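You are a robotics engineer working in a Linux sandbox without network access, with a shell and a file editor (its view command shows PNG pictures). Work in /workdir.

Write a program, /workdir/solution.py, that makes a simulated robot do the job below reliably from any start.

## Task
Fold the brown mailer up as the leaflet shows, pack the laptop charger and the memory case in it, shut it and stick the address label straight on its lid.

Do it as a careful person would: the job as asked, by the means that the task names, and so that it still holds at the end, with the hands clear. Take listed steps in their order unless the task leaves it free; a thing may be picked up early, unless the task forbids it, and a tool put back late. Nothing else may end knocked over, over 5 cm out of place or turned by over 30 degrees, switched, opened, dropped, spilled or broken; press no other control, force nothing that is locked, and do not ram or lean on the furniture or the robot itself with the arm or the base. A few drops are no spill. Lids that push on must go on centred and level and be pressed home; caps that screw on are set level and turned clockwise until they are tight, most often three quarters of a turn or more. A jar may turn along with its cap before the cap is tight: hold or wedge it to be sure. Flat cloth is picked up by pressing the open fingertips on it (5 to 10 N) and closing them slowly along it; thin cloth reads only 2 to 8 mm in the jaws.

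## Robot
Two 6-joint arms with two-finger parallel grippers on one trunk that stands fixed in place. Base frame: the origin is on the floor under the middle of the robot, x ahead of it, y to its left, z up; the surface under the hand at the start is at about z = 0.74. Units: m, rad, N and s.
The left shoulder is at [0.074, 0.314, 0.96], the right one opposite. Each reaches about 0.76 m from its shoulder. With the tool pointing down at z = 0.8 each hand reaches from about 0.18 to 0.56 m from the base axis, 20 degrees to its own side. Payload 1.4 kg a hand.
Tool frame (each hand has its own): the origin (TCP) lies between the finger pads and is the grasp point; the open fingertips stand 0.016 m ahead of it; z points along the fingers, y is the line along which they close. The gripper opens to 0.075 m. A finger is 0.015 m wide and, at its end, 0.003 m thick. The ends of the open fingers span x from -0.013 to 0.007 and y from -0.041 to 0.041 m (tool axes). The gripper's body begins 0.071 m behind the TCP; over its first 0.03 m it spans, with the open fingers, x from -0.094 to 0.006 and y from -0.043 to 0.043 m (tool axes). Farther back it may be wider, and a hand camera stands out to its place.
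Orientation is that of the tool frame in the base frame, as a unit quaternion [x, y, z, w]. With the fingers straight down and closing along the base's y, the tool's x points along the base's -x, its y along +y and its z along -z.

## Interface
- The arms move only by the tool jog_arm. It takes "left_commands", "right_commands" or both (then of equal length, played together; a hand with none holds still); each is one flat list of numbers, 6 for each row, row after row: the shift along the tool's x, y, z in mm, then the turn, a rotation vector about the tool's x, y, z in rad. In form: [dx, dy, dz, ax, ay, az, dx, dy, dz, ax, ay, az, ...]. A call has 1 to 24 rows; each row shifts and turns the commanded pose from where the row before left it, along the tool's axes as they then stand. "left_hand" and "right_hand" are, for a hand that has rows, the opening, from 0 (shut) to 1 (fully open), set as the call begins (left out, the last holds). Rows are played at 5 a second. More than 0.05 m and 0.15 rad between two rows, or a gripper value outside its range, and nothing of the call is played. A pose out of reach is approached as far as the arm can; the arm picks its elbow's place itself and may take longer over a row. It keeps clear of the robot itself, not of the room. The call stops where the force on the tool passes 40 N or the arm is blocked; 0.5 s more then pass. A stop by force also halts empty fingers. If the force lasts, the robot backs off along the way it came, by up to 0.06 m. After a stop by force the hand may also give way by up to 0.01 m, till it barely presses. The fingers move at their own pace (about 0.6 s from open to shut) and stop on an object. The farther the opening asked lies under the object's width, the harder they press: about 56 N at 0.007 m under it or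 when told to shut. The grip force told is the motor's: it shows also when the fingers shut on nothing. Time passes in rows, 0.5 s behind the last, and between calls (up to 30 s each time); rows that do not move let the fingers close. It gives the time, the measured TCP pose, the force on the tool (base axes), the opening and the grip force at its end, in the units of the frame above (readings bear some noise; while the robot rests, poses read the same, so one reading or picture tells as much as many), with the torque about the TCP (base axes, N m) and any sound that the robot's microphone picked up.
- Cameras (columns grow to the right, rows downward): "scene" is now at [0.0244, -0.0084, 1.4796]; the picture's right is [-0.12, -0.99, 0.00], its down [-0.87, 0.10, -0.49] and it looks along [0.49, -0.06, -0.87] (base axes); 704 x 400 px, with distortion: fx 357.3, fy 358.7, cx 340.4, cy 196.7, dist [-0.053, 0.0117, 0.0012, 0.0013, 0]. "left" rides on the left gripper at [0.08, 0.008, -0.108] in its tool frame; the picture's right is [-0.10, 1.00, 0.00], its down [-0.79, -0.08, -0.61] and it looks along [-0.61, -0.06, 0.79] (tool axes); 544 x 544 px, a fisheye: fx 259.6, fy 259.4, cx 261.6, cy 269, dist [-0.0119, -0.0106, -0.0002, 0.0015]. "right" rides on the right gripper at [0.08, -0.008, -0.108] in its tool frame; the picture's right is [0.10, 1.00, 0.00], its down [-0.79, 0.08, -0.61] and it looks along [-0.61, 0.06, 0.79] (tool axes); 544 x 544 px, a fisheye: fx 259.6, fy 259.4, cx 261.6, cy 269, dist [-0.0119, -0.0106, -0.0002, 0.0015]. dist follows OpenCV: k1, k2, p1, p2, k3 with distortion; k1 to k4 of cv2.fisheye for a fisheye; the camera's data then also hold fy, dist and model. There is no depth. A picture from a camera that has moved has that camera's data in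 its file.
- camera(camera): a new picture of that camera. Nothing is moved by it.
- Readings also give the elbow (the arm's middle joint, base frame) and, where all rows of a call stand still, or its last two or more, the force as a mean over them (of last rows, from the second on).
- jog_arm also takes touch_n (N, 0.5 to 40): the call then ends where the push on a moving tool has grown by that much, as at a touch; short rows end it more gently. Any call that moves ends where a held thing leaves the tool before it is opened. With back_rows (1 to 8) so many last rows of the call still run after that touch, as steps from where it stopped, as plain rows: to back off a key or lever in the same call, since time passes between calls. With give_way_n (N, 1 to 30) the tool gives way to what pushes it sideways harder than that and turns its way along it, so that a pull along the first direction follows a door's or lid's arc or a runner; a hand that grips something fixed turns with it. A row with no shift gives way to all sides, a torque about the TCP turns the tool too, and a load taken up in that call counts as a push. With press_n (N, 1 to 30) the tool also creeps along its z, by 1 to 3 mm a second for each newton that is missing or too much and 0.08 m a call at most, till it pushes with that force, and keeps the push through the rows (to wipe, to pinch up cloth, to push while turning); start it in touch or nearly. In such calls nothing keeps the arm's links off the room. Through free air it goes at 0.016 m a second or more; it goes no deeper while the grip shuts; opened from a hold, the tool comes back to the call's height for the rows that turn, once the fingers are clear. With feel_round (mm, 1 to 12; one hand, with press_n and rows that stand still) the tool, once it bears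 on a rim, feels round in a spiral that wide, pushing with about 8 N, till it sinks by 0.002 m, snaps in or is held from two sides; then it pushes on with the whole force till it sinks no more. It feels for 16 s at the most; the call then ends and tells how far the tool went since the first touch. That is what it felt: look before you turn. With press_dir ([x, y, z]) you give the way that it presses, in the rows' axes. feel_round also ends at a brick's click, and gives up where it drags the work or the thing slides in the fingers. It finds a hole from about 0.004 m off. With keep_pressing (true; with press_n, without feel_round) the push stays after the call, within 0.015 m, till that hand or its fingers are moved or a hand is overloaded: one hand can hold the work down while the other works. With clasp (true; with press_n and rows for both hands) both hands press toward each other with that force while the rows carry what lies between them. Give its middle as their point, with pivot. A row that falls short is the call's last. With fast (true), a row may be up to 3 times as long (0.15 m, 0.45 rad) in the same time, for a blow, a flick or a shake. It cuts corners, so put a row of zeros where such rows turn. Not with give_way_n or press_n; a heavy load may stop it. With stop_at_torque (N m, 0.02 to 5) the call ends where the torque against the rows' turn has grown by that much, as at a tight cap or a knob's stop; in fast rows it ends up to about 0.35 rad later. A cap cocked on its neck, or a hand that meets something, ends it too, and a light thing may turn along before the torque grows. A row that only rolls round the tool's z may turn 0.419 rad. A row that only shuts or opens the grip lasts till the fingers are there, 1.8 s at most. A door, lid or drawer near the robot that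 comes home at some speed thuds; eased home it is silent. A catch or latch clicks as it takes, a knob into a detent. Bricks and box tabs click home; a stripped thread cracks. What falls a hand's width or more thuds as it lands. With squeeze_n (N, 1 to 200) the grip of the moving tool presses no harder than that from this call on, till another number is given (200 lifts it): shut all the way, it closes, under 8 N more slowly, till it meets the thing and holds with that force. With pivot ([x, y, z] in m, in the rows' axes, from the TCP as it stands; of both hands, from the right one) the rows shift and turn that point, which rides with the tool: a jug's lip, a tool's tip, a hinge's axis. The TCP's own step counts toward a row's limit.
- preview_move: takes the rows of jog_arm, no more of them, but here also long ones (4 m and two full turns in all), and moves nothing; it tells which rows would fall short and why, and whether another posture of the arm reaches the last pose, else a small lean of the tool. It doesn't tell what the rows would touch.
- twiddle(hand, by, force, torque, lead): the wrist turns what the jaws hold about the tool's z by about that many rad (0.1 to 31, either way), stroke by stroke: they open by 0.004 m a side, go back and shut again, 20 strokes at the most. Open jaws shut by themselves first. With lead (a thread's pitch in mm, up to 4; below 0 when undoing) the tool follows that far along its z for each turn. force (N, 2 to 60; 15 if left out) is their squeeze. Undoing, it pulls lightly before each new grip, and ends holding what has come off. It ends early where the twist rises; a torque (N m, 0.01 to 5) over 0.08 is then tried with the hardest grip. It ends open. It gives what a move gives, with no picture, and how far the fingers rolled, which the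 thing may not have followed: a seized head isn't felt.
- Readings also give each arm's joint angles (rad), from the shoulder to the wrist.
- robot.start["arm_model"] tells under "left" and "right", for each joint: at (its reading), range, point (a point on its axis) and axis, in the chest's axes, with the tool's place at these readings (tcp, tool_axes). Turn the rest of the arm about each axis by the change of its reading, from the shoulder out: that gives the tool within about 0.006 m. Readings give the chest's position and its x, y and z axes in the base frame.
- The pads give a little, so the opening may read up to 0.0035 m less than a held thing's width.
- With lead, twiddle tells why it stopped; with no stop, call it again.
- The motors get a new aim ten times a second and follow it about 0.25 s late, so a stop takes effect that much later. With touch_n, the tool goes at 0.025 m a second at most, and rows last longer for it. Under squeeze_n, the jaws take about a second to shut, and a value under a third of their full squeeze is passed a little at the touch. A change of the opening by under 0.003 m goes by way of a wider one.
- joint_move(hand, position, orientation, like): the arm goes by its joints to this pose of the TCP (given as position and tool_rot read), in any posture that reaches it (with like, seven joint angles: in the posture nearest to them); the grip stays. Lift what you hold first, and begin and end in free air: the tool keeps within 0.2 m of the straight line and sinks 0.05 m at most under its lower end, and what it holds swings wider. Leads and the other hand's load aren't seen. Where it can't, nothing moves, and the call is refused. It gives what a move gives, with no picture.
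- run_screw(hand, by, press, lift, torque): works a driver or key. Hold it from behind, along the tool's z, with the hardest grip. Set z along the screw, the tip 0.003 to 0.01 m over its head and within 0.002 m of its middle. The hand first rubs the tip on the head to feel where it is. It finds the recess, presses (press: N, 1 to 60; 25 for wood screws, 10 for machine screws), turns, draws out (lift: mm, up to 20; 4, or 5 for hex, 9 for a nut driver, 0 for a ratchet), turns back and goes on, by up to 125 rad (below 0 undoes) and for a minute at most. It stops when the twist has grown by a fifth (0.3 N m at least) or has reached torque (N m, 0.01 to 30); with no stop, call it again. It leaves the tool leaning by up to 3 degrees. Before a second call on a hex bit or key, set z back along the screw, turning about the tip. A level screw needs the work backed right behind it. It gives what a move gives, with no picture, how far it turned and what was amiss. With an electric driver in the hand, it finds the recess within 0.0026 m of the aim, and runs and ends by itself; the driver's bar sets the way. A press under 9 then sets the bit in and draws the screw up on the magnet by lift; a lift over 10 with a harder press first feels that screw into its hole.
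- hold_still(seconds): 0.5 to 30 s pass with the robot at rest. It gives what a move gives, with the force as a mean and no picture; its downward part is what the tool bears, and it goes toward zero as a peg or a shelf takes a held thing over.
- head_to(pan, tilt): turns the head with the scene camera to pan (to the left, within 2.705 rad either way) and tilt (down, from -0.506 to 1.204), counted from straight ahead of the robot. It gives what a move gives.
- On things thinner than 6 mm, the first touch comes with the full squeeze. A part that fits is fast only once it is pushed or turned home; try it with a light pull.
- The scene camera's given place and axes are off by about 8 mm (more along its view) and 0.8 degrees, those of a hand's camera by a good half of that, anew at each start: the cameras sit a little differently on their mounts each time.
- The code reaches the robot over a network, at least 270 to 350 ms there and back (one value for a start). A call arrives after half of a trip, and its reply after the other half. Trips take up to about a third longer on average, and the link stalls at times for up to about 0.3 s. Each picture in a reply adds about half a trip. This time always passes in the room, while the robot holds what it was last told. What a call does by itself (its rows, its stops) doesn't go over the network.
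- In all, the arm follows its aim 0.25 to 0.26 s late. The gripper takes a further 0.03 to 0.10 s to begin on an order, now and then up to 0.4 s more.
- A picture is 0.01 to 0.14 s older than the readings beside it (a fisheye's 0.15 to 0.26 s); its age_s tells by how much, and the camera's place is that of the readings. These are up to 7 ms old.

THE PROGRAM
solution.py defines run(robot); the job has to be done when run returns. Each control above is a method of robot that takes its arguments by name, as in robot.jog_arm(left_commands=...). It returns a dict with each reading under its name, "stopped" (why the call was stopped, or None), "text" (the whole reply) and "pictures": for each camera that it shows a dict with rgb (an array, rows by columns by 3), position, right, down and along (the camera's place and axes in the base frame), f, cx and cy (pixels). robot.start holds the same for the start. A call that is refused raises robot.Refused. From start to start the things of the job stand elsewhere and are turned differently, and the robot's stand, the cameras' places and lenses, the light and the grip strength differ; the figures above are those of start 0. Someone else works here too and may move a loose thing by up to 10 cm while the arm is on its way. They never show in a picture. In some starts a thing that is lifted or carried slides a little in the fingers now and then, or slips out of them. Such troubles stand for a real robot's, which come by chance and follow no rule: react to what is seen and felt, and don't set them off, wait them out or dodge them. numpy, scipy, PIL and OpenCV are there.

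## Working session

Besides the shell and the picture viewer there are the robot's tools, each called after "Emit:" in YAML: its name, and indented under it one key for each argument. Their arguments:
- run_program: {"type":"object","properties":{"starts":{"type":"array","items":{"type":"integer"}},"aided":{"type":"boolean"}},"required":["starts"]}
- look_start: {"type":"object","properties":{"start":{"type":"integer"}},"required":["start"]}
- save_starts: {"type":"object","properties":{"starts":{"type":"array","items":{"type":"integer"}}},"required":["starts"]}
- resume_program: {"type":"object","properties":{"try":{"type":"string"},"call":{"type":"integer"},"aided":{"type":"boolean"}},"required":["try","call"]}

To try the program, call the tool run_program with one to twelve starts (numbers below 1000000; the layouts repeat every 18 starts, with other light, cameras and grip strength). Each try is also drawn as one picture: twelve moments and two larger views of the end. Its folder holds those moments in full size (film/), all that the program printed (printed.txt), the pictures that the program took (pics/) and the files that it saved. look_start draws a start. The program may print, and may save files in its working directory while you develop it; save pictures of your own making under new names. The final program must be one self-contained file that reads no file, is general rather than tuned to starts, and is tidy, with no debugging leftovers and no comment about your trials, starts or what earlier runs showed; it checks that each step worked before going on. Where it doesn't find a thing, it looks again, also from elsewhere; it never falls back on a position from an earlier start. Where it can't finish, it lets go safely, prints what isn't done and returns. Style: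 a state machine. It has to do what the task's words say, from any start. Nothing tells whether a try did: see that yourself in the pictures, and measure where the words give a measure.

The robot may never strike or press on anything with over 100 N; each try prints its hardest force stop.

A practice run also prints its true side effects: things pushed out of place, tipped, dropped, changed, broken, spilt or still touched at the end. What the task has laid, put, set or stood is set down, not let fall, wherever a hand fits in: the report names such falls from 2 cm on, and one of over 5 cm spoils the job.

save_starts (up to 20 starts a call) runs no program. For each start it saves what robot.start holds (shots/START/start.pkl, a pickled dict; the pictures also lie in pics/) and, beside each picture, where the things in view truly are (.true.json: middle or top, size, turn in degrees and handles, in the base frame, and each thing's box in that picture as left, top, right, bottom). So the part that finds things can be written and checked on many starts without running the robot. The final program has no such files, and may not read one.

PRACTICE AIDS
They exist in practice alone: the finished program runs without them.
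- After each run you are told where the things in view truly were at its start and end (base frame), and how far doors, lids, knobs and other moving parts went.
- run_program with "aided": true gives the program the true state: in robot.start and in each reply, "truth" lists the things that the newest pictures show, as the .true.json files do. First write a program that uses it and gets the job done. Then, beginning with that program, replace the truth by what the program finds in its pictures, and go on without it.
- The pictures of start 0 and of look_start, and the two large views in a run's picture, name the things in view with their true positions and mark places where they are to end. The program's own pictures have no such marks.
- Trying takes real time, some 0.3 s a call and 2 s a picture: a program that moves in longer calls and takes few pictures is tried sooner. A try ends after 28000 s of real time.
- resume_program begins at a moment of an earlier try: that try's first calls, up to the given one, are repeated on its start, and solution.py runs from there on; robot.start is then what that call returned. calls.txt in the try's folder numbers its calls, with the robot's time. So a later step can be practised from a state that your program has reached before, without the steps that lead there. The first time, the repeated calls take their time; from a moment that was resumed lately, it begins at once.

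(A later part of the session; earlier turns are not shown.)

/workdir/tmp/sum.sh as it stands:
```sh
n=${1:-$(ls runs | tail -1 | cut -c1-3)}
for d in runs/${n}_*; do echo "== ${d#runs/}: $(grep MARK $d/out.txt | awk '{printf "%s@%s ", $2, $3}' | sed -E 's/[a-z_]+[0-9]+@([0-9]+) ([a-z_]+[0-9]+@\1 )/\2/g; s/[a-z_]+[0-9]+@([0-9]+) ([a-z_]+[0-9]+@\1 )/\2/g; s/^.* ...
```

Emit:
run_program:
  starts: [36,37,38,39,40,41,42,44,45,46,47,50]
  aided: true

```text
start 36: the program ran to its end; ended at 1083 s after 473 calls; force stops 0; side effects: none; picture: runs/076_start36/film.png
truly, at the start (base frame, m): brown mailer middle [0.357, 0.085, 0.741], turned -102.0 degrees; laptop charger middle [0.408, 0.353, 0.751], turned -169.0 degrees; brown mailer inside top [0.361, 0.084, 0.743], turned -102.0 degrees; memory case middle [0.593, 0.279, 0.748], turned -109.0 degrees; address label middle [0.578, -0.356, 0.815], turned -89.0 degrees; yellow plug middle [0.268, 0.625, 0.746], turned -90.0 degrees; red plug middle [0.269, 0.515, 0.745], turned -90.0 degrees; orange plug middle [0.27, 0.68, 0.744], turned -90.0 degrees; yellow lead middle [0.42, 0.625, 0.743]; brown mailer right front ear middle [0.241, -0.015, 0.741], turned to -0.0 degrees (shut 90.0, open 0.0); red lead middle [0.42, 0.515, 0.743]; brown mailer right wall top middle [0.322, -0.076, 0.741], turned to 0.0 degrees (shut 90.0, open 0.0); brown mailer right outer wall middle [0.329, -0.042, 0.741], turned to 0.0 degrees (shut 90.0, open 0.0); brown mailer right inner wall middle [0.314, -0.109, 0.741], turned to 0.0 degrees (shut 90.0, open 0.0); orange lead middle [0.42, 0.678, 0.743]; brown mailer right back ear middle [0.42, -0.054, 0.741], turned to 0.0 degrees (shut 90.0, open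 0.0)
truly, at the end (base frame, m): brown mailer middle [0.428, 0.023, 0.741], turned -76.0 degrees; laptop charger middle [0.443, 0.047, 0.754], turned 105.0 degrees; brown mailer inside top [0.432, 0.024, 0.743], turned -76.0 degrees; memory case middle [0.414, -0.011, 0.751], turned -76.0 degrees; address label middle [0.434, 0.006, 0.804], turned -77.0 degrees; red plug middle [0.269, 0.515, 0.745], turned -90.0 degrees; red lead middle [0.42, 0.515, 0.743]; new keyboard middle [0.41, -0.565, 0.751], turned 0.0 degrees; yellow plug middle [0.268, 0.625, 0.746], turned -90.0 degrees; yellow lead middle [0.42, 0.625, 0.743]; orange plug middle [0.27, 0.68, 0.744], turned -90.0 degrees; brown mailer left wall top middle [0.405, 0.115, 0.805], turned to 82.1 degrees (shut 90.0, open 0.0); retaining cap middle [0.431, -0.696, 0.767], turned -90.0 degrees; orange lead middle [0.42, 0.678, 0.743]; brown mailer left outer wall middle [0.404, 0.118, 0.773], turned to 89.6 degrees (shut 90.0, open 0.0); label feeder middle [0.604, -0.356, 0.777], turned -89.0 degrees
truly, parts that move: brown mailer right front ear turns from 90 (shut) to 0 (open) degrees: -0 at the start, -4.7 to 160.3 on the way, 89.5 at the end; brown mailer right wall top turns from 90 (shut) to 0 (open) degrees: 0 at the start, -1.3 to 80.3 on the way, 77.9 at the end; brown mailer right outer wall turns from 90 (shut) to 0 (open) degrees: 0 at the start, -0.2 to 90.5 on the way, 89.7 at the end; brown mailer right inner wall turns from 90 (shut) to 0 (open) degrees: 0 at the start, 0 to 134.8 on the way, 101.2 at the end; brown mailer right back ear turns from 90 (shut) to 0 (open) degrees: 0 at the start, -1 to 158.1 on the way, 89.6 at the end; brown mailer left inner wall turns from 90 (shut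) to 0 (open) degrees: 0 at the start, 0 to 120.4 on the way, 97.2 at the end; brown mailer left front ear turns from 90 (shut) to 0 (open) degrees: -0 at the start, -4.7 to 159.8 on the way, 89.5 at the end; brown mailer left wall top turns from 90 (shut) to 0 (open) degrees: 0 at the start, -2 to 83.3 on the way, 82.1 at the end
The mailer is folded, packed, shut and labelled.

start 37: the program ran to its end; ended at 203 s after 113 calls; force stops 0; side effects: none; picture: runs/076_start37/film.png
truly, at the start (base frame, m): brown mailer middle [0.348, -0.062, 0.741], turned -86.0 degrees; laptop charger middle [0.444, 0.371, 0.751], turned -114.0 degrees; brown mailer inside top [0.352, -0.062, 0.743], turned -86.0 degrees; memory case middle [0.437, 0.191, 0.748], turned -78.0 degrees; address label middle [0.531, -0.383, 0.815], turned -54.0 degrees; brown mailer left wall top middle [0.336, 0.102, 0.741], turned to 0.0 degrees (shut 90.0, open 0.0); brown mailer left inner wall middle [0.334, 0.137, 0.741], turned to 0.0 degrees (shut 90.0, open 0.0); brown mailer left outer wall middle [0.339, 0.068, 0.741], turned to 0.0 degrees (shut 90.0, open 0.0); brown mailer front wall middle [0.256, -0.069, 0.741], turned to 0.0 degrees (shut 90.0, open 0.0); brown mailer right outer wall middle [0.358, -0.192, 0.741], turned to 0.0 degrees (shut 90.0, open 0.0); brown mailer left front ear middle [0.248, 0.053, 0.741], turned to -0.0 degrees (shut 90.0, open 0.0); brown mailer right front ear middle [0.266, -0.191, 0.741], turned to -0.0 degrees (shut 90.0, open 0.0); brown mailer right wall top middle [0.36, -0.227, 0.741], turned to 0.0 degrees (shut 90.0, open 0.0); brown mailer left back ear middle [0.431, 0.067, 0.741], turned to 0.0 degrees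 (shut 90.0, open 0.0); brown mailer back wall middle [0.441, -0.055, 0.741], turned to -0.0 degrees (shut 90.0, open 0.0); brown mailer right back ear middle [0.449, -0.177, 0.741], turned to 0.0 degrees (shut 90.0, open 0.0)
truly, at the end (base frame, m): brown mailer middle [0.348, -0.062, 0.741], turned -86.0 degrees; laptop charger middle [0.444, 0.371, 0.751], turned -114.0 degrees; brown mailer inside top [0.352, -0.062, 0.743], turned -86.0 degrees; memory case middle [0.437, 0.191, 0.748], turned -78.0 degrees; address label middle [0.531, -0.383, 0.815], turned -54.0 degrees; red plug middle [0.319, 0.465, 0.745], turned -90.0 degrees; yellow plug middle [0.318, 0.575, 0.746], turned -90.0 degrees; brown mailer right inner wall middle [0.363, -0.261, 0.741], turned to 0.0 degrees (shut 90.0, open 0.0); red lead middle [0.47, 0.465, 0.743]; brown mailer right wall top middle [0.36, -0.227, 0.741], turned to 0.0 degrees (shut 90.0, open 0.0); orange plug middle [0.32, 0.63, 0.744], turned -90.0 degrees; brown mailer right front ear middle [0.266, -0.191, 0.741], turned to -0.0 degrees (shut 90.0, open 0.0); brown mailer right outer wall middle [0.358, -0.192, 0.741], turned to 0.0 degrees (shut 90.0, open 0.0); label feeder middle [0.552, -0.367, 0.777], turned -54.0 degrees; yellow lead middle [0.47, 0.575, 0.743]; new keyboard middle [0.46, -0.615, 0.751], turned 0.0 degrees
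truly, parts that move: brown mailer left wall top turns from 90 (shut) to 0 (open) degrees: 0 at the start, 0 to 0 on the way, 0 at the end; brown mailer left inner wall turns from 90 (shut) to 0 (open) degrees: 0 at the start, 0 to 0 on the way, 0 at the end; brown mailer left outer wall turns from 90 (shut) to 0 (open) degrees: 0 at the start, 0 to 0 on the way, 0 at the end; brown mailer front wall turns from 90 (shut) to 0 (open) degrees: 0 at the start, 0 to 0 on the way, 0 at the end; brown mailer right outer wall turns from 90 (shut) to 0 (open) degrees: 0 at the start, 0 to 0 on the way, 0 at the end; brown mailer left front ear turns from 90 (shut) to 0 (open) degrees: -0 at the start, -0 to -0 on the way, -0 at the end; brown mailer right front ear turns from 90 (shut) to 0 (open) degrees: -0 at the start, -0 to -0 on the way, -0 at the end; brown mailer right wall top turns from 90 (shut) to 0 (open) degrees: 0 at the start, 0 to 0 on the way, 0 at the end
Stopped: calibrating the hands does not succeed. Not done: calibrating the hands; laying the items ready; creasing the side strips; creasing the left wing; creasing the front wall; raising the back wall; raising the front wall; turning the ears in; rolling the side walls; packing the charger and the memory case; folding the lid's wings; folding the tuck flap; shutting the lid; taking the label; sticking the label on; rubbing the label down.

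start 38: the program ran to its end; ended at 1061 s after 461 calls; force stops 0; side effects: none; picture: runs/076_start38/film.png
truly, at the start (base frame, m): brown mailer middle [0.37, 0.094, 0.741], turned -96.0 degrees; laptop charger middle [0.578, 0.259, 0.751], turned 10.0 degrees; brown mailer inside top [0.374, 0.093, 0.743], turned -96.0 degrees; memory case middle [0.338, 0.434, 0.748], turned 150.0 degrees; address label middle [0.473, -0.351, 0.815], turned -107.0 degrees; brown mailer right wall top middle [0.353, -0.07, 0.741], turned to 0.0 degrees (shut 90.0, open 0.0); brown mailer right inner wall middle [0.349, -0.104, 0.741], turned to 0.0 degrees (shut 90.0, open 0.0); brown mailer right outer wall middle [0.357, -0.036, 0.741], turned to 0.0 degrees (shut 90.0, open 0.0); brown mailer right front ear middle [0.266, -0.018, 0.741], turned to -0.0 degrees (shut 90.0, open 0.0); brown mailer right back ear middle [0.449, -0.038, 0.741], turned to 0.0 degrees (shut 90.0, open 0.0); brown mailer left front ear middle [0.292, 0.225, 0.741], turned to -0.0 degrees (shut 90.0, open 0.0); brown mailer left wall top middle [0.387, 0.258, 0.741], turned to 0.0 degrees (shut 90.0, open 0.0); brown mailer left inner wall middle [0.391, 0.292, 0.741], turned to 0.0 degrees (shut 90.0, open 0.0); brown mailer front wall middle [0.278, 0.103, 0.741], turned to 0.0 degrees (shut 90.0, open 0.0); brown mailer left outer wall middle [0.384, 0.223, 0.741], turned to 0.0 degrees (shut 90.0, open 0.0); brown mailer back wall middle [0.463, 0.084, 0.741], turned to -0.0 degrees (shut 90.0, open 0.0)
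truly, at the end (base frame, m): memory case middle [0.407, -0.009, 0.751], turned 104.0 degrees; address label middle [0.435, 0.01, 0.804], turned -77.0 degrees; red plug middle [0.319, 0.565, 0.745], turned -90.0 degrees; label feeder middle [0.498, -0.359, 0.777], turned -107.0 degrees; new keyboard middle [0.46, -0.515, 0.751], turned 0.0 degrees; red lead middle [0.47, 0.565, 0.743]; yellow plug middle [0.318, 0.675, 0.746], turned -90.0 degrees; retaining cap middle [0.481, -0.646, 0.767], turned -90.0 degrees; brown mailer left wall top middle [0.406, 0.118, 0.805], turned to 79.6 degrees (shut 90.0, open 0.0); brown mailer left outer wall middle [0.405, 0.122, 0.773], turned to 89.6 degrees (shut 90.0, open 0.0); brown mailer left inner wall middle [0.407, 0.115, 0.775], turned to 99.6 degrees (shut 90.0, open 0.0); orange plug middle [0.32, 0.73, 0.744], turned -90.0 degrees; brown mailer left lid wing middle [0.409, 0.109, 0.779], turned to 94.3 degrees (shut 90.0, open 0.0); yellow lead middle [0.47, 0.675, 0.743]; steel bracket middle [0.525, -0.657, 0.765], turned -90.0 degrees; retaining cap middle [0.569, -0.646, 0.767], turned -90.0 degrees
truly, parts that move: brown mailer right wall top turns from 90 (shut) to 0 (open) degrees: 0 at the start, -1.1 to 80.2 on the way, 77.7 at the end; brown mailer right inner wall turns from 90 (shut) to 0 (open) degrees: 0 at the start, 0 to 133.3 on the way, 101.5 at the end; brown mailer right outer wall turns from 90 (shut) to 0 (open) degrees: 0 at the start, -0.1 to 91 on the way, 89.7 at the end; brown mailer right front ear turns from 90 (shut) to 0 (open) degrees: -0 at the start, -12.4 to 160.1 on the way, 89.5 at the end; brown mailer right back ear turns from 90 (shut) to 0 (open) degrees: 0 at the start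, -0.8 to 163.1 on the way, 89.5 at the end; brown mailer left front ear turns from 90 (shut) to 0 (open) degrees: -0 at the start, -12.4 to 158.1 on the way, 89.5 at the end; brown mailer left wall top turns from 90 (shut) to 0 (open) degrees: 0 at the start, -0.1 to 80.8 on the way, 79.6 at the end; brown mailer left inner wall turns from 90 (shut) to 0 (open) degrees: 0 at the start, -0.2 to 123.8 on the way, 99.6 at the end
The mailer is folded, packed, shut and labelled.

start 39: the program ran to its end; ended at 1108 s after 483 calls; force stops 0; side effects: none; picture: runs/076_start39/film.png
truly, at the start (base frame, m): brown mailer middle [0.324, -0.01, 0.741], turned -95.0 degrees; laptop charger middle [0.433, 0.318, 0.751], turned 170.0 degrees; brown mailer inside top [0.328, -0.01, 0.743], turned -95.0 degrees; memory case middle [0.579, 0.231, 0.748], turned -113.0 degrees; address label middle [0.456, -0.393, 0.815], turned -114.0 degrees; red plug middle [0.269, 0.515, 0.745], turned -90.0 degrees; brown mailer right outer wall middle [0.313, -0.139, 0.741], turned to 0.0 degrees (shut 90.0, open 0.0); yellow plug middle [0.268, 0.625, 0.746], turned -90.0 degrees; brown mailer right wall top middle [0.31, -0.174, 0.741], turned to 0.0 degrees (shut 90.0, open 0.0); red lead middle [0.42, 0.515, 0.743]; brown mailer right front ear middle [0.222, -0.125, 0.741], turned to -0.0 degrees (shut 90.0, open 0.0); brown mailer right inner wall middle [0.308, -0.208, 0.741], turned to 0.0 degrees (shut 90.0, open 0.0); brown mailer right back ear middle [0.405, -0.139, 0.741], turned to 0.0 degrees (shut 90.0, open 0.0); brown mailer front wall middle [0.231, -0.002, 0.741], turned to 0.0 degrees (shut 90.0, open 0.0); brown mailer back wall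 middle [0.416, -0.017, 0.741], turned to -0.0 degrees (shut 90.0, open 0.0); orange plug middle [0.27, 0.68, 0.744], turned -90.0 degrees
truly, at the end (base frame, m): brown mailer middle [0.428, 0.021, 0.741], turned -76.0 degrees; laptop charger middle [0.441, 0.048, 0.754], turned 105.0 degrees; memory case middle [0.412, -0.014, 0.751], turned -75.0 degrees; address label middle [0.432, 0.006, 0.804], turned -76.0 degrees; red plug middle [0.269, 0.515, 0.745], turned -90.0 degrees; label feeder middle [0.48, -0.404, 0.777], turned -114.0 degrees; red lead middle [0.42, 0.515, 0.743]; new keyboard middle [0.41, -0.565, 0.751], turned 0.0 degrees; yellow plug middle [0.268, 0.625, 0.746], turned -90.0 degrees; yellow lead middle [0.42, 0.625, 0.743]; orange plug middle [0.27, 0.68, 0.744], turned -90.0 degrees; brown mailer left wall top middle [0.405, 0.113, 0.805], turned to 78.8 degrees (shut 90.0, open 0.0); orange lead middle [0.42, 0.678, 0.743]; retaining cap middle [0.431, -0.696, 0.767], turned -90.0 degrees; brown mailer left outer wall middle [0.404, 0.117, 0.773], turned to 89.7 degrees (shut 90.0, open 0.0); red plug middle [0.572, 0.515, 0.745], turned -90.0 degrees
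truly, parts that move: brown mailer right outer wall turns from 90 (shut) to 0 (open) degrees: 0 at the start, -0.1 to 90.7 on the way, 89.7 at the end; brown mailer right wall top turns from 90 (shut) to 0 (open) degrees: 0 at the start, -1.8 to 80.2 on the way, 77.7 at the end; brown mailer right front ear turns from 90 (shut) to 0 (open) degrees: -0 at the start, -7.1 to 160 on the way, 89.5 at the end; brown mailer right inner wall turns from 90 (shut) to 0 (open) degrees: 0 at the start, 0 to 133.5 on the way, 101.5 at the end; brown mailer right back ear turns from 90 (shut) to 0 (open) degrees: 0 at the start, -0.8 to 157.6 on the way, 89.6 at the end; brown mailer front wall turns from 90 (shut) to 0 (open) degrees: 0 at the start, 0 to 138.3 on the way, 84.5 at the end; brown mailer back wall turns from 90 (shut) to 0 (open) degrees: -0 at the start, -0.2 to 139.9 on the way, 91.1 at the end; brown mailer left inner wall turns from 90 (shut) to 0 (open) degrees: 0 at the start, 0 to 121.8 on the way, 100.5 at the end
The mailer is folded, packed, shut and labelled.

start 40: the program ran to its end; ended at 1253 s after 502 calls; force stops 1, the hardest at 40 N; side effects: none; picture: runs/076_start40/film.png
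truly, at the start (base frame, m): brown mailer middle [0.29, -0.079, 0.741], turned -70.0 degrees; laptop charger middle [0.298, 0.228, 0.751], turned 104.0 degrees; brown mailer inside top [0.294, -0.078, 0.743], turned -70.0 degrees; memory case middle [0.454, 0.22, 0.748], turned -92.0 degrees; address label middle [0.382, -0.42, 0.815], turned -112.0 degrees; brown mailer right outer wall middle [0.335, -0.201, 0.741], turned to 0.0 degrees (shut 90.0, open 0.0); brown mailer left back ear middle [0.334, 0.068, 0.741], turned to 0.0 degrees (shut 90.0, open 0.0); brown mailer right wall top middle [0.347, -0.234, 0.741], turned to 0.0 degrees (shut 90.0, open 0.0); brown mailer right back ear middle [0.419, -0.162, 0.741], turned to 0.0 degrees (shut 90.0, open 0.0); brown mailer right inner wall middle [0.359, -0.266, 0.741], turned to 0.0 degrees (shut 90.0, open 0.0); brown mailer left outer wall middle [0.245, 0.043, 0.741], turned to 0.0 degrees (shut 90.0, open 0.0); brown mailer left wall top middle [0.233, 0.076, 0.741], turned to 0.0 degrees (shut 90.0, open 0.0); brown mailer left inner wall middle [0.221, 0.108, 0.741], turned to 0.0 degrees (shut 90.0, open 0.0); brown mailer left lid wing middle [0.426, 0.089, 0.741], turned to 0.0 degrees (shut 90.0, open 0.0); brown mailer right front ear middle [0.247, -0.226, 0.741], turned to -0.0 degrees (shut 90.0, open 0.0); brown mailer back wall middle [0.378, -0.047, 0.741], turned to -0.0 degrees (shut 90.0, open 0.0)
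truly, at the end (base frame, m): brown mailer middle [0.426, 0.022, 0.741], turned -76.0 degrees; laptop charger middle [0.438, 0.047, 0.754], turned 104.0 degrees; memory case middle [0.407, -0.012, 0.751], turned 104.0 degrees; address label middle [0.429, 0.007, 0.804], turned -76.0 degrees; label feeder middle [0.406, -0.43, 0.777], turned -112.0 degrees; red plug middle [0.219, 0.415, 0.745], turned -90.0 degrees; red lead middle [0.37, 0.415, 0.743]; yellow plug middle [0.218, 0.525, 0.746], turned -90.0 degrees; yellow lead middle [0.37, 0.525, 0.743]; orange plug middle [0.22, 0.58, 0.744], turned -90.0 degrees; orange lead middle [0.37, 0.578, 0.743]; red plug middle [0.522, 0.415, 0.745], turned -90.0 degrees; new keyboard middle [0.36, -0.665, 0.751], turned 0.0 degrees; yellow plug middle [0.522, 0.525, 0.746], turned -90.0 degrees; brown mailer left wall top middle [0.402, 0.114, 0.805], turned to 80.9 degrees (shut 90.0, open 0.0); orange plug middle [0.52, 0.58, 0.744], turned -90.0 degrees
truly, parts that move: brown mailer right outer wall turns from 90 (shut) to 0 (open) degrees: 0 at the start, -0.1 to 90.8 on the way, 89.7 at the end; brown mailer left back ear turns from 90 (shut) to 0 (open) degrees: 0 at the start, -10.8 to 148.7 on the way, 89.6 at the end; brown mailer right wall top turns from 90 (shut) to 0 (open) degrees: 0 at the start, -1.6 to 80.7 on the way, 78.8 at the end; brown mailer right back ear turns from 90 (shut) to 0 (open) degrees: 0 at the start, -1.1 to 162.2 on the way, 89.6 at the end; brown mailer right inner wall turns from 90 (shut) to 0 (open) degrees: 0 at the start, 0 to 134.5 on the way, 100.5 at the end; brown mailer left outer wall turns from 90 (shut) to 0 (open) degrees: 0 at the start, -0.1 to 91.7 on the way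, 89.6 at the end; brown mailer left wall top turns from 90 (shut) to 0 (open) degrees: 0 at the start, -1.8 to 82.5 on the way, 80.9 at the end; brown mailer left inner wall turns from 90 (shut) to 0 (open) degrees: 0 at the start, 0 to 123.5 on the way, 98.3 at the end
The mailer is folded, packed, shut and labelled.

start 41: the program ran to its end; ended at 1227 s after 523 calls; force stops 1, the hardest at 40 N; side effects: none; picture: runs/076_start41/film.png
truly, at the start (base frame, m): brown mailer middle [0.313, 0.056, 0.741], turned -111.0 degrees; laptop charger middle [0.483, 0.305, 0.751], turned 129.0 degrees; brown mailer inside top [0.316, 0.055, 0.743], turned -111.0 degrees; memory case middle [0.296, 0.442, 0.748], turned 133.0 degrees; address label middle [0.527, -0.374, 0.815], turned -65.0 degrees; brown mailer right outer wall middle [0.266, -0.065, 0.741], turned to 0.0 degrees (shut 90.0, open 0.0); brown mailer left inner wall middle [0.384, 0.242, 0.741], turned to 0.0 degrees (shut 90.0, open 0.0); brown mailer left wall top middle [0.372, 0.21, 0.741], turned to 0.0 degrees (shut 90.0, open 0.0); brown mailer right wall top middle [0.253, -0.098, 0.741], turned to 0.0 degrees (shut 90.0, open 0.0); brown mailer left outer wall middle [0.359, 0.178, 0.741], turned to 0.0 degrees (shut 90.0, open 0.0); brown mailer right front ear middle [0.183, -0.025, 0.741], turned to -0.0 degrees (shut 90.0, open 0.0); brown mailer left front ear middle [0.271, 0.203, 0.741], turned to -0.0 degrees (shut 90.0, open 0.0); brown mailer right back ear middle [0.354, -0.091, 0.741], turned to 0.0 degrees (shut 90.0, open 0.0); brown mailer right inner wall middle [0.241, -0.13, 0.741], turned to 0.0 degrees (shut 90.0, open 0.0); brown mailer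 front wall middle [0.226, 0.089, 0.741], turned to 0.0 degrees (shut 90.0, open 0.0); brown mailer back wall middle [0.4, 0.023, 0.741], turned to -0.0 degrees (shut 90.0, open 0.0)
truly, at the end (base frame, m): memory case middle [0.443, -0.03, 0.751], turned 121.0 degrees; address label middle [0.462, -0.001, 0.804], turned -60.0 degrees; red plug middle [0.269, 0.515, 0.745], turned -90.0 degrees; red lead middle [0.42, 0.515, 0.743]; new keyboard middle [0.41, -0.565, 0.751], turned 0.0 degrees; yellow plug middle [0.268, 0.625, 0.746], turned -90.0 degrees; label feeder middle [0.551, -0.363, 0.777], turned -65.0 degrees; yellow lead middle [0.42, 0.625, 0.743]; orange plug middle [0.27, 0.68, 0.744], turned -90.0 degrees; retaining cap middle [0.431, -0.696, 0.767], turned -90.0 degrees; orange lead middle [0.42, 0.678, 0.743]; brown mailer left wall top middle [0.399, 0.092, 0.805], turned to 76.3 degrees (shut 90.0, open 0.0); red plug middle [0.572, 0.515, 0.745], turned -90.0 degrees; brown mailer left outer wall middle [0.398, 0.095, 0.773], turned to 89.7 degrees (shut 90.0, open 0.0); brown mailer left inner wall middle [0.401, 0.089, 0.775], turned to 102.9 degrees (shut 90.0, open 0.0); brown mailer left lid wing middle [0.411, 0.088, 0.779], turned to 92.9 degrees (shut 90.0, open 0.0)
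truly, parts that move: brown mailer right outer wall turns from 90 (shut) to 0 (open) degrees: 0 at the start, -0.2 to 90.8 on the way, 89.7 at the end; brown mailer left inner wall turns from 90 (shut) to 0 (open) degrees: 0 at the start, 0 to 123.8 on the way, 102.9 at the end; brown mailer left wall top turns from 90 (shut) to 0 (open) degrees: 0 at the start, -0.3 to 80.2 on the way, 76.3 at the end; brown mailer right wall top turns from 90 (shut) to 0 (open) degrees: 0 at the start, -0.9 to 80.9 on the way, 77.1 at the end; brown mailer left outer wall turns from 90 (shut) to 0 (open) degrees: 0 at the start, -0.2 to 91.3 on the way, 89.7 at the end; brown mailer right front ear turns from 90 (shut) to 0 (open) degrees: -0 at the start, -10.1 to 160.7 on the way, 89.5 at the end; brown mailer left front ear turns from 90 (shut) to 0 (open) degrees: -0 at the start, -10.1 to 154.5 on the way, 89.5 at the end; brown mailer right back ear turns from 90 (shut) to 0 (open) degrees: 0 at the start, -2 to 157.1 on the way, 89.6 at the end
The mailer is folded, packed, shut and labelled.

start 42: the program ran to its end; ended at 1117 s after 492 calls; force stops 0; side effects: none; picture: runs/076_start42/film.png
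truly, at the start (base frame, m): brown mailer middle [0.33, 0.011, 0.741], turned -59.0 degrees; laptop charger middle [0.321, 0.405, 0.751], turned -98.0 degrees; brown mailer inside top [0.333, 0.013, 0.743], turned -59.0 degrees; memory case middle [0.512, 0.415, 0.748], turned -2.0 degrees; address label middle [0.458, -0.285, 0.815], turned -122.0 degrees; brown mailer front wall middle [0.25, -0.037, 0.741], turned to 0.0 degrees (shut 90.0, open 0.0); brown mailer right front ear middle [0.314, -0.142, 0.741], turned to -0.0 degrees (shut 90.0, open 0.0); brown mailer right outer wall middle [0.397, -0.101, 0.741], turned to 0.0 degrees (shut 90.0, open 0.0); brown mailer left front ear middle [0.188, 0.068, 0.741], turned to -0.0 degrees (shut 90.0, open 0.0); brown mailer right wall top middle [0.415, -0.131, 0.741], turned to 0.0 degrees (shut 90.0, open 0.0); brown mailer left back ear middle [0.345, 0.163, 0.741], turned to 0.0 degrees (shut 90.0, open 0.0); brown mailer left outer wall middle [0.263, 0.122, 0.741], turned to 0.0 degrees (shut 90.0, open 0.0); brown mailer back wall middle [0.41, 0.059, 0.741], turned to -0.0 degrees (shut 90.0, open 0.0); brown mailer right inner wall middle [0.433, -0.16, 0.741], turned to 0.0 degrees (shut 90.0, open 0.0); brown mailer left inner wall middle [0.227, 0.181, 0.741], turned to 0.0 degrees (shut 90.0, open 0.0); brown mailer left wall top middle [0.245, 0.152, 0.741], turned to 0.0 degrees (shut 90.0, open 0.0)
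truly, at the end (base frame, m): brown mailer middle [0.427, 0.049, 0.741], turned -75.0 degrees; laptop charger middle [0.438, 0.075, 0.754], turned 107.0 degrees; brown mailer inside top [0.431, 0.05, 0.743], turned -75.0 degrees; memory case middle [0.411, 0.015, 0.751], turned -74.0 degrees; address label middle [0.437, 0.032, 0.804], turned -75.0 degrees; new keyboard middle [0.36, -0.515, 0.751], turned 0.0 degrees; red plug middle [0.219, 0.565, 0.745], turned -90.0 degrees; red lead middle [0.37, 0.565, 0.743]; label feeder middle [0.48, -0.299, 0.777], turned -122.0 degrees; retaining cap middle [0.381, -0.646, 0.767], turned -90.0 degrees; brown mailer left wall top middle [0.402, 0.14, 0.805], turned to 83.7 degrees (shut 90.0, open 0.0); steel bracket middle [0.425, -0.657, 0.765], turned -90.0 degrees; yellow lead middle [0.37, 0.675, 0.743]; retaining cap middle [0.469, -0.646, 0.767], turned -90.0 degrees; brown mailer left outer wall middle [0.402, 0.144, 0.773], turned to 89.6 degrees (shut 90.0, open 0.0); red plug middle [0.521, 0.565, 0.745], turned -90.0 degrees
truly, parts that move: brown mailer front wall turns from 90 (shut) to 0 (open) degrees: 0 at the start, 0 to 137.1 on the way, 84.4 at the end; brown mailer right front ear turns from 90 (shut) to 0 (open) degrees: -0 at the start, -4.8 to 162.7 on the way, 89.5 at the end; brown mailer right outer wall turns from 90 (shut) to 0 (open) degrees: 0 at the start, -0.2 to 90.5 on the way, 89.6 at the end; brown mailer left front ear turns from 90 (shut) to 0 (open) degrees: -0 at the start, -4.8 to 156.5 on the way, 89.5 at the end; brown mailer right wall top turns from 90 (shut) to 0 (open) degrees: 0 at the start, -0.1 to 88.8 on the way, 86.9 at the end; brown mailer left back ear turns from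 90 (shut) to 0 (open) degrees: 0 at the start, -16.8 to 148.1 on the way, 89.6 at the end; brown mailer left outer wall turns from 90 (shut) to 0 (open) degrees: 0 at the start, -0.1 to 91.7 on the way, 89.6 at the end; brown mailer back wall turns from 90 (shut) to 0 (open) degrees: -0 at the start, -0.3 to 142.5 on the way, 90.9 at the end
The mailer is folded, packed, shut and labelled.

start 44: the program ran to its end; ended at 1156 s after 478 calls; force stops 1, the hardest at 40 N; side effects: none; picture: runs/076_start44/film.png
truly, at the start (base frame, m): brown mailer middle [0.374, -0.097, 0.741], turned -117.0 degrees; laptop charger middle [0.419, 0.242, 0.751], turned -92.0 degrees; brown mailer inside top [0.377, -0.099, 0.743], turned -117.0 degrees; memory case middle [0.614, 0.098, 0.748], turned -122.0 degrees; address label middle [0.533, -0.454, 0.815], turned -59.0 degrees; brown mailer right outer wall middle [0.314, -0.212, 0.741], turned to 0.0 degrees (shut 90.0, open 0.0); brown mailer right wall top middle [0.299, -0.243, 0.741], turned to 0.0 degrees (shut 90.0, open 0.0); brown mailer left front ear middle [0.348, 0.054, 0.741], turned to -0.0 degrees (shut 90.0, open 0.0); brown mailer right inner wall middle [0.283, -0.274, 0.741], turned to 0.0 degrees (shut 90.0, open 0.0); brown mailer right back ear middle [0.4, -0.247, 0.741], turned to 0.0 degrees (shut 90.0, open 0.0); brown mailer front wall middle [0.291, -0.054, 0.741], turned to 0.0 degrees (shut 90.0, open 0.0); brown mailer right front ear middle [0.236, -0.164, 0.741], turned to -0.0 degrees (shut 90.0, open 0.0); brown mailer back wall middle [0.457, -0.139, 0.741], turned to -0.0 degrees (shut 90.0, open 0.0); brown mailer left outer wall middle [0.433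, 0.019, 0.741], turned to 0.0 degrees (shut 90.0, open 0.0); brown mailer right lid wing middle [0.488, -0.279, 0.741], turned to 0.0 degrees (shut 90.0, open 0.0); brown mailer left wall top middle [0.449, 0.05, 0.741], turned to 0.0 degrees (shut 90.0, open 0.0)
truly, at the end (base frame, m): brown mailer middle [0.421, 0.031, 0.741], turned -63.0 degrees; laptop charger middle [0.43, 0.054, 0.754], turned 117.0 degrees; memory case middle [0.41, -0.006, 0.751], turned -62.0 degrees; address label middle [0.429, 0.014, 0.804], turned -62.0 degrees; red plug middle [0.319, 0.415, 0.745], turned -90.0 degrees; yellow plug middle [0.318, 0.525, 0.746], turned -90.0 degrees; orange plug middle [0.32, 0.58, 0.744], turned -90.0 degrees; red lead middle [0.47, 0.415, 0.743]; yellow lead middle [0.47, 0.525, 0.743]; label feeder middle [0.555, -0.441, 0.777], turned -59.0 degrees; orange lead middle [0.47, 0.578, 0.743]; brown mailer left wall top middle [0.378, 0.116, 0.805], turned to 77.8 degrees (shut 90.0, open 0.0); brown mailer left outer wall middle [0.377, 0.119, 0.773], turned to 89.7 degrees (shut 90.0, open 0.0); brown mailer left back ear middle [0.408, 0.131, 0.771], turned to 89.6 degrees (shut 90.0, open 0.0); brown mailer left inner wall middle [0.38, 0.113, 0.775], turned to 101.4 degrees (shut 90.0, open 0.0); brown mailer left lid wing middle [0.384, 0.108, 0.779], turned to 94.6 degrees (shut 90.0, open 0.0)
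truly, parts that move: brown mailer right outer wall turns from 90 (shut) to 0 (open) degrees: 0 at the start, -0.2 to 90.9 on the way, 89.7 at the end; brown mailer right wall top turns from 90 (shut) to 0 (open) degrees: 0 at the start, -0.8 to 81.4 on the way, 78.5 at the end; brown mailer left front ear turns from 90 (shut) to 0 (open) degrees: -0 at the start, -9.7 to 158.8 on the way, 89.5 at the end; brown mailer right inner wall turns from 90 (shut) to 0 (open) degrees: 0 at the start, 0 to 136.8 on the way, 100.7 at the end; brown mailer right back ear turns from 90 (shut) to 0 (open) degrees: 0 at the start, -0.8 to 158 on the way, 89.6 at the end; brown mailer front wall turns from 90 (shut) to 0 (open) degrees: 0 at the start, 0 to 139.5 on the way, 83.7 at the end; brown mailer right front ear turns from 90 (shut) to 0 (open) degrees: -0 at the start, -9.7 to 161.1 on the way, 89.5 at the end; brown mailer back wall turns from 90 (shut) to 0 (open) degrees: -0 at the start, -0.3 to 140.8 on the way, 90.8 at the end
The mailer is folded, packed, shut and labelled.

start 45: the program ran to its end; ended at 1027 s after 455 calls; force stops 0; side effects: none; picture: runs/076_start45/film.png
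truly, at the start (base frame, m): brown mailer middle [0.329, -0.032, 0.741], turned -98.0 degrees; laptop charger middle [0.198, 0.213, 0.751], turned -81.0 degrees; brown mailer inside top [0.332, -0.033, 0.743], turned -98.0 degrees; memory case middle [0.336, 0.338, 0.748], turned -9.0 degrees; address label middle [0.417, -0.379, 0.815], turned -112.0 degrees; brown mailer right outer wall middle [0.31, -0.161, 0.742], turned to -0.0 degrees (shut 90.0, open 0.0); brown mailer left inner wall middle [0.357, 0.165, 0.741], turned to 0.0 degrees (shut 90.0, open 0.0); brown mailer right wall top middle [0.305, -0.195, 0.742], turned to 0.0 degrees (shut 90.0, open 0.0); brown mailer left wall top middle [0.352, 0.131, 0.741], turned to 0.0 degrees (shut 90.0, open 0.0); brown mailer right front ear middle [0.22, -0.14, 0.742], turned to -0.0 degrees (shut 90.0, open 0.0); brown mailer right inner wall middle [0.3, -0.229, 0.741], turned to 0.0 degrees (shut 90.0, open 0.0); brown mailer right back ear middle [0.402, -0.166, 0.741], turned to 0.0 degrees (shut 90.0, open 0.0); brown mailer left outer wall middle [0.347, 0.097, 0.741], turned to -0.0 degrees (shut 90.0, open 0.0); brown mailer left front ear middle [0.255, 0.102, 0.742], turned to -0.0 degrees (shut 90.0, open 0.0); brown mailer front wall middle [0.237, -0.019, 0.742], turned to 0.0 degrees (shut 90.0, open 0.0); brown mailer back wall middle [0.421, -0.045, 0.741], turned to 0.0 degrees (shut 90.0, open 0.0)
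truly, at the end (base frame, m): brown mailer middle [0.365, 0.022, 0.741], turned -87.0 degrees; laptop charger middle [0.385, 0.043, 0.754], turned -86.0 degrees; brown mailer inside top [0.369, 0.023, 0.743], turned -87.0 degrees; memory case middle [0.344, -0.006, 0.751], turned -86.0 degrees; address label middle [0.417, -0.379, 0.815], turned -112.0 degrees; red plug middle [0.219, 0.465, 0.745], turned -90.0 degrees; label feeder middle [0.441, -0.388, 0.777], turned -112.0 degrees; red lead middle [0.37, 0.465, 0.743]; yellow plug middle [0.218, 0.575, 0.746], turned -90.0 degrees; yellow lead middle [0.37, 0.575, 0.743]; new keyboard middle [0.36, -0.615, 0.751], turned 0.0 degrees; orange plug middle [0.22, 0.63, 0.744], turned -90.0 degrees; orange lead middle [0.37, 0.628, 0.743]; red plug middle [0.522, 0.465, 0.745], turned -90.0 degrees; brown mailer left lid wing middle [0.418, 0.111, 0.868], turned to 93.8 degrees (shut 90.0, open 0.0); brown mailer left wall top middle [0.36, 0.118, 0.805], turned to 79.6 degrees (shut 90.0, open 0.0)
truly, parts that move: brown mailer right outer wall turns from 90 (shut) to 0 (open) degrees: -0 at the start, -0.1 to 90.5 on the way, 89.6 at the end; brown mailer left inner wall turns from 90 (shut) to 0 (open) degrees: 0 at the start, 0 to 123.2 on the way, 99.7 at the end; brown mailer right wall top turns from 90 (shut) to 0 (open) degrees: 0 at the start, -1.2 to 83.1 on the way, 81.1 at the end; brown mailer left wall top turns from 90 (shut) to 0 (open) degrees: 0 at the start, -1.2 to 81.3 on the way, 79.6 at the end; brown mailer right front ear turns from 90 (shut) to 0 (open) degrees: -0 at the start, -9.5 to 158.7 on the way, 89.5 at the end; brown mailer right inner wall turns from 90 (shut) to 0 (open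) degrees: 0 at the start, 0 to 133.4 on the way, 98.2 at the end; brown mailer right back ear turns from 90 (shut) to 0 (open) degrees: 0 at the start, -0.9 to 156.2 on the way, 89.6 at the end; brown mailer left outer wall turns from 90 (shut) to 0 (open) degrees: -0 at the start, -0.1 to 91.1 on the way, 89.6 at the end
Stopped: folding the tuck flap does not succeed. Not done: folding the tuck flap; shutting the lid; taking the label; sticking the label on; rubbing the label down.

start 46: the program ran to its end; ended at 1047 s after 465 calls; force stops 0; side effects: none; picture: runs/076_start46/film.png
truly, at the start (base frame, m): brown mailer middle [0.312, 0.046, 0.741], turned -92.0 degrees; laptop charger middle [0.317, 0.353, 0.751], turned 79.0 degrees; brown mailer inside top [0.316, 0.046, 0.743], turned -92.0 degrees; memory case middle [0.615, 0.363, 0.748], turned -147.0 degrees; address label middle [0.524, -0.251, 0.815], turned -73.0 degrees; brown mailer right outer wall middle [0.308, -0.084, 0.741], turned to 0.0 degrees (shut 90.0, open 0.0); brown mailer left inner wall middle [0.319, 0.245, 0.741], turned to 0.0 degrees (shut 90.0, open 0.0); brown mailer right front ear middle [0.217, -0.074, 0.741], turned to -0.0 degrees (shut 90.0, open 0.0); brown mailer right wall top middle [0.307, -0.119, 0.741], turned to 0.0 degrees (shut 90.0, open 0.0); brown mailer left wall top middle [0.317, 0.211, 0.741], turned to 0.0 degrees (shut 90.0, open 0.0); brown mailer right inner wall middle [0.306, -0.153, 0.741], turned to 0.0 degrees (shut 90.0, open 0.0); brown mailer left outer wall middle [0.316, 0.176, 0.741], turned to 0.0 degrees (shut 90.0, open 0.0); brown mailer front wall middle [0.22, 0.049, 0.741], turned to 0.0 degrees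 (shut 90.0, open 0.0); brown mailer right back ear middle [0.4, -0.079, 0.741], turned to 0.0 degrees (shut 90.0, open 0.0); brown mailer left back ear middle [0.408, 0.165, 0.741], turned to 0.0 degrees (shut 90.0, open 0.0); brown mailer left front ear middle [0.225, 0.171, 0.741], turned to -0.0 degrees (shut 90.0, open 0.0)
truly, at the end (base frame, m): brown mailer middle [0.426, 0.067, 0.741], turned -75.0 degrees; laptop charger middle [0.438, 0.091, 0.754], turned -75.0 degrees; brown mailer inside top [0.43, 0.068, 0.743], turned -75.0 degrees; memory case middle [0.409, 0.03, 0.751], turned 105.0 degrees; address label middle [0.437, 0.051, 0.804], turned -76.0 degrees; red plug middle [0.269, 0.565, 0.745], turned -90.0 degrees; new keyboard middle [0.41, -0.515, 0.751], turned 0.0 degrees; red lead middle [0.42, 0.565, 0.743]; brown mailer left wall top middle [0.402, 0.159, 0.805], turned to 78.0 degrees (shut 90.0, open 0.0); retaining cap middle [0.431, -0.646, 0.767], turned -90.0 degrees; yellow plug middle [0.268, 0.675, 0.746], turned -90.0 degrees; brown mailer left outer wall middle [0.401, 0.162, 0.773], turned to 89.7 degrees (shut 90.0, open 0.0); brown mailer left inner wall middle [0.403, 0.155, 0.775], turned to 101.2 degrees (shut 90.0, open 0.0); brown mailer left lid wing middle [0.405, 0.15, 0.779], turned to 93.0 degrees (shut 90.0, open 0.0); brown mailer left back ear middle [0.434, 0.167, 0.771], turned to 89.6 degrees (shut 90.0, open 0.0); yellow lead middle [0.42, 0.675, 0.743]
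truly, parts that move: brown mailer right outer wall turns from 90 (shut) to 0 (open) degrees: 0 at the start, -0.2 to 90.6 on the way, 89.7 at the end; brown mailer left inner wall turns from 90 (shut) to 0 (open) degrees: 0 at the start, 0 to 124 on the way, 101.2 at the end; brown mailer right front ear turns from 90 (shut) to 0 (open) degrees: -0 at the start, -9.8 to 162.6 on the way, 89.5 at the end; brown mailer right wall top turns from 90 (shut) to 0 (open) degrees: 0 at the start, -0.8 to 80.4 on the way, 78.6 at the end; brown mailer left wall top turns from 90 (shut) to 0 (open) degrees: 0 at the start, -1.2 to 80 on the way, 78 at the end; brown mailer right inner wall turns from 90 (shut) to 0 (open) degrees: 0 at the start, -0.1 to 130.6 on the way, 100.6 at the end; brown mailer left outer wall turns from 90 (shut) to 0 (open) degrees: 0 at the start, -0.1 to 91.2 on the way, 89.7 at the end; brown mailer front wall turns from 90 (shut) to 0 (open) degrees: 0 at the start, 0 to 139.6 on the way, 84.1 at the end
The mailer is folded, packed, shut and labelled.

start 47: the program ran to its end; ended at 1148 s after 488 calls; force stops 3, the hardest at 43 N; side effects: none; picture: runs/076_start47/film.png
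truly, at the start (base frame, m): brown mailer middle [0.386, -0.082, 0.741], turned -67.0 degrees; laptop charger middle [0.465, 0.315, 0.751], turned 36.0 degrees; brown mailer inside top [0.389, -0.08, 0.743], turned -67.0 degrees; memory case middle [0.604, 0.167, 0.748], turned 61.0 degrees; address label middle [0.528, -0.433, 0.815], turned -108.0 degrees; brown mailer left inner wall middle [0.307, 0.101, 0.741], turned to 0.0 degrees (shut 90.0, open 0.0); brown mailer left wall top middle [0.321, 0.07, 0.741], turned to 0.0 degrees (shut 90.0, open 0.0); brown mailer left outer wall middle [0.334, 0.038, 0.741], turned to 0.0 degrees (shut 90.0, open 0.0); brown mailer left front ear middle [0.253, -0.005, 0.741], turned to -0.0 degrees (shut 90.0, open 0.0); brown mailer right front ear middle [0.349, -0.23, 0.741], turned to -0.0 degrees (shut 90.0, open 0.0); brown mailer front wall middle [0.3, -0.118, 0.741], turned to 0.0 degrees (shut 90.0, open 0.0); brown mailer right outer wall middle [0.437, -0.201, 0.741], turned to 0.0 degrees (shut 90.0, open 0.0); brown mailer left back ear middle [0.422, 0.067, 0.741], turned to 0.0 degrees (shut 90.0, open 0.0); brown mailer right wall top middle [0.45, -0.233, 0.741], turned to 0.0 degrees (shut 90.0, open 0.0); brown mailer right inner wall middle [0.464, -0.265, 0.741], turned to 0.0 degrees (shut 90.0, open 0.0); brown mailer right back ear middle [0.518, -0.158, 0.741], turned to 0.0 degrees (shut 90.0, open 0.0)
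truly, at the end (base frame, m): brown mailer middle [0.429, 0.024, 0.741], turned -76.0 degrees; laptop charger middle [0.446, 0.044, 0.754], turned -75.0 degrees; brown mailer inside top [0.433, 0.025, 0.743], turned -76.0 degrees; memory case middle [0.415, -0.012, 0.751], turned 105.0 degrees; address label middle [0.433, 0.007, 0.804], turned -76.0 degrees; red plug middle [0.319, 0.415, 0.745], turned -90.0 degrees; yellow plug middle [0.318, 0.525, 0.746], turned -90.0 degrees; orange plug middle [0.32, 0.58, 0.744], turned -90.0 degrees; red lead middle [0.47, 0.415, 0.743]; yellow lead middle [0.47, 0.525, 0.743]; label feeder middle [0.553, -0.441, 0.777], turned -108.0 degrees; orange lead middle [0.47, 0.578, 0.743]; brown mailer left wall top middle [0.405, 0.116, 0.805], turned to 78.8 degrees (shut 90.0, open 0.0); brown mailer left outer wall middle [0.404, 0.119, 0.773], turned to 89.7 degrees (shut 90.0, open 0.0); new keyboard middle [0.46, -0.665, 0.751], turned 0.0 degrees; brown mailer left inner wall middle [0.406, 0.112, 0.775], turned to 100.4 degrees (shut 90.0, open 0.0)
truly, parts that move: brown mailer left inner wall turns from 90 (shut) to 0 (open) degrees: 0 at the start, 0 to 123.3 on the way, 100.4 at the end; brown mailer left wall top turns from 90 (shut) to 0 (open) degrees: 0 at the start, -0.1 to 80.2 on the way, 78.8 at the end; brown mailer left outer wall turns from 90 (shut) to 0 (open) degrees: 0 at the start, -0.2 to 91.5 on the way, 89.7 at the end; brown mailer left front ear turns from 90 (shut) to 0 (open) degrees: -0 at the start, -11.2 to 158.5 on the way, 89.7 at the end; brown mailer right front ear turns from 90 (shut) to 0 (open) degrees: -0 at the start, -11.2 to 164.1 on the way, 89.5 at the end; brown mailer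 front wall turns from 90 (shut) to 0 (open) degrees: 0 at the start, 0 to 140.2 on the way, 83.7 at the end; brown mailer right outer wall turns from 90 (shut) to 0 (open) degrees: 0 at the start, -0.2 to 90.5 on the way, 89.7 at the end; brown mailer left back ear turns from 90 (shut) to 0 (open) degrees: 0 at the start, -11.2 to 151.5 on the way, 89.6 at the end
The mailer is folded, packed, shut and labelled.

start 50: the program ran to its end; ended at 1130 s after 482 calls; force stops 0; side effects: none; picture: runs/076_start50/film.png
truly, at the start (base frame, m): brown mailer middle [0.348, -0.074, 0.741], turned -61.0 degrees; laptop charger middle [0.4, 0.309, 0.751], turned 65.0 degrees; brown mailer inside top [0.352, -0.072, 0.743], turned -61.0 degrees; memory case middle [0.547, 0.222, 0.748], turned -37.0 degrees; address label middle [0.453, -0.389, 0.815], turned -107.0 degrees; brown mailer front wall middle [0.267, -0.119, 0.741], turned to 0.0 degrees (shut 90.0, open 0.0); brown mailer right front ear middle [0.328, -0.226, 0.741], turned to -0.0 degrees (shut 90.0, open 0.0); brown mailer right outer wall middle [0.412, -0.187, 0.741], turned to 0.0 degrees (shut 90.0, open 0.0); brown mailer left wall top middle [0.267, 0.07, 0.741], turned to 0.0 degrees (shut 90.0, open 0.0); brown mailer left inner wall middle [0.25, 0.1, 0.741], turned to 0.0 degrees (shut 90.0, open 0.0); brown mailer left front ear middle [0.208, -0.012, 0.741], turned to -0.0 degrees (shut 90.0, open 0.0); brown mailer left outer wall middle [0.284, 0.039, 0.741], turned to 0.0 degrees (shut 90.0, open 0.0); brown mailer back wall middle [0.429, -0.028, 0.741], turned to -0.0 degrees (shut 90.0, open 0.0); brown mailer right wall top middle [0.429, -0.218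, 0.741], turned to 0.0 degrees (shut 90.0, open 0.0); brown mailer left back ear middle [0.368, 0.078, 0.741], turned to 0.0 degrees (shut 90.0, open 0.0); brown mailer right back ear middle [0.488, -0.136, 0.741], turned to 0.0 degrees (shut 90.0, open 0.0)
truly, at the end (base frame, m): brown mailer middle [0.426, 0.023, 0.741], turned -76.0 degrees; laptop charger middle [0.442, 0.049, 0.754], turned -76.0 degrees; brown mailer inside top [0.43, 0.024, 0.743], turned -76.0 degrees; memory case middle [0.411, -0.012, 0.751], turned -77.0 degrees; address label middle [0.432, 0.007, 0.804], turned -76.0 degrees; red plug middle [0.269, 0.465, 0.745], turned -90.0 degrees; red lead middle [0.42, 0.465, 0.743]; yellow plug middle [0.268, 0.575, 0.746], turned -90.0 degrees; label feeder middle [0.477, -0.397, 0.777], turned -107.0 degrees; yellow lead middle [0.42, 0.575, 0.743]; orange plug middle [0.27, 0.63, 0.744], turned -90.0 degrees; new keyboard middle [0.41, -0.615, 0.751], turned 0.0 degrees; orange lead middle [0.42, 0.628, 0.743]; brown mailer left wall top middle [0.404, 0.116, 0.805], turned to 78.6 degrees (shut 90.0, open 0.0); red plug middle [0.572, 0.465, 0.745], turned -90.0 degrees; brown mailer left outer wall middle [0.403, 0.119, 0.773], turned to 89.7 degrees (shut 90.0, open 0.0)
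truly, parts that move: brown mailer front wall turns from 90 (shut) to 0 (open) degrees: 0 at the start, 0 to 135.6 on the way, 83.7 at the end; brown mailer right front ear turns from 90 (shut) to 0 (open) degrees: -0 at the start, -2.4 to 161.9 on the way, 89.5 at the end; brown mailer right outer wall turns from 90 (shut) to 0 (open) degrees: 0 at the start, -0.2 to 90.7 on the way, 89.7 at the end; brown mailer left wall top turns from 90 (shut) to 0 (open) degrees: 0 at the start, -1.8 to 80.3 on the way, 78.6 at the end; brown mailer left inner wall turns from 90 (shut) to 0 (open) degrees: 0 at the start, 0 to 123.7 on the way, 100.6 at the end; brown mailer left front ear turns from 90 (shut) to 0 (open) degrees: -0 at the start, -2.4 to 157 on the way, 89.5 at the end; brown mailer left outer wall turns from 90 (shut) to 0 (open) degrees: 0 at the start, -0.1 to 91.8 on the way, 89.7 at the end; brown mailer back wall turns from 90 (shut) to 0 (open) degrees: -0 at the start, -0.1 to 140.3 on the way, 91.2 at the end
The mailer is folded, packed, shut and labelled.
```

```bash
cd /workdir; tmp/sum.sh 076; echo; cat runs/076_start37/out.txt | cut -c1-220 | head -40
```

```text
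MARK survey1 0 t 0.0 03:59:19
resync right [ 0.3 -2.8 -1. ]
seat 0.4044265593561368 [ 0.  -7.1 -8.9 -3.8  0.3 -0.2] [-2.7  2.3 -1.4]
  addres 546,-384,-52 err[14.6 -1. ] 2 z0.815 t0
MARK learn_hands1 6 t 7.2 03:59:38
#8 look q0.96 |358,-61,-85 err-0,11,0.6
cal [347.7 -61.  740. ] [1.3 1.6 1.7 2.  1.9 2.1 1.  1.5 1.1 1.3 1.2 1.3 1.6 1.2]
resync right [1.8 3.7 1.5]
MARK learn_hands2 40 t 69.6 04:02:01
#42 look q0.96 |358,-61,-85 err-1,10,0.5
cal [348.  -61.1 740. ] [1.2 1.3 1.9 2.7 1.2 1.9 1.7 0.9 1.5 1.1 1.7 2.4 1.4 1.4]
MARK learn_hands3 74 t 131.7 04:04:19
#76 look q0.96 |358,-61,-86 err-0,10,0.4
cal [347.8 -60.6 740. ] [1.9 1.  1.3 2.6 1.7 1.5 1.7 0.8 1.2 1.  1.4 1.5 2.3 1. ]
resync right [ 1.1 -2.9 -1.9]
Trouble: Traceback (most recent call last):
  File "solution.py", line 2126, in work
    raise Trouble(f"{STATES[state][1]} does not succeed")
<run_path>.Trouble: calibrating the hands does not succeed

MISS left 1 11 [-23.7  -3.5  83.8  85.6  92.9 -23.7]
MISS right 1 10 [-24.8  -3.7  83.4  85.6  92.2 -26.8]
resync right [-3.9  1.1  1.6]bash: tmp/sum.sh: Permission denied
```

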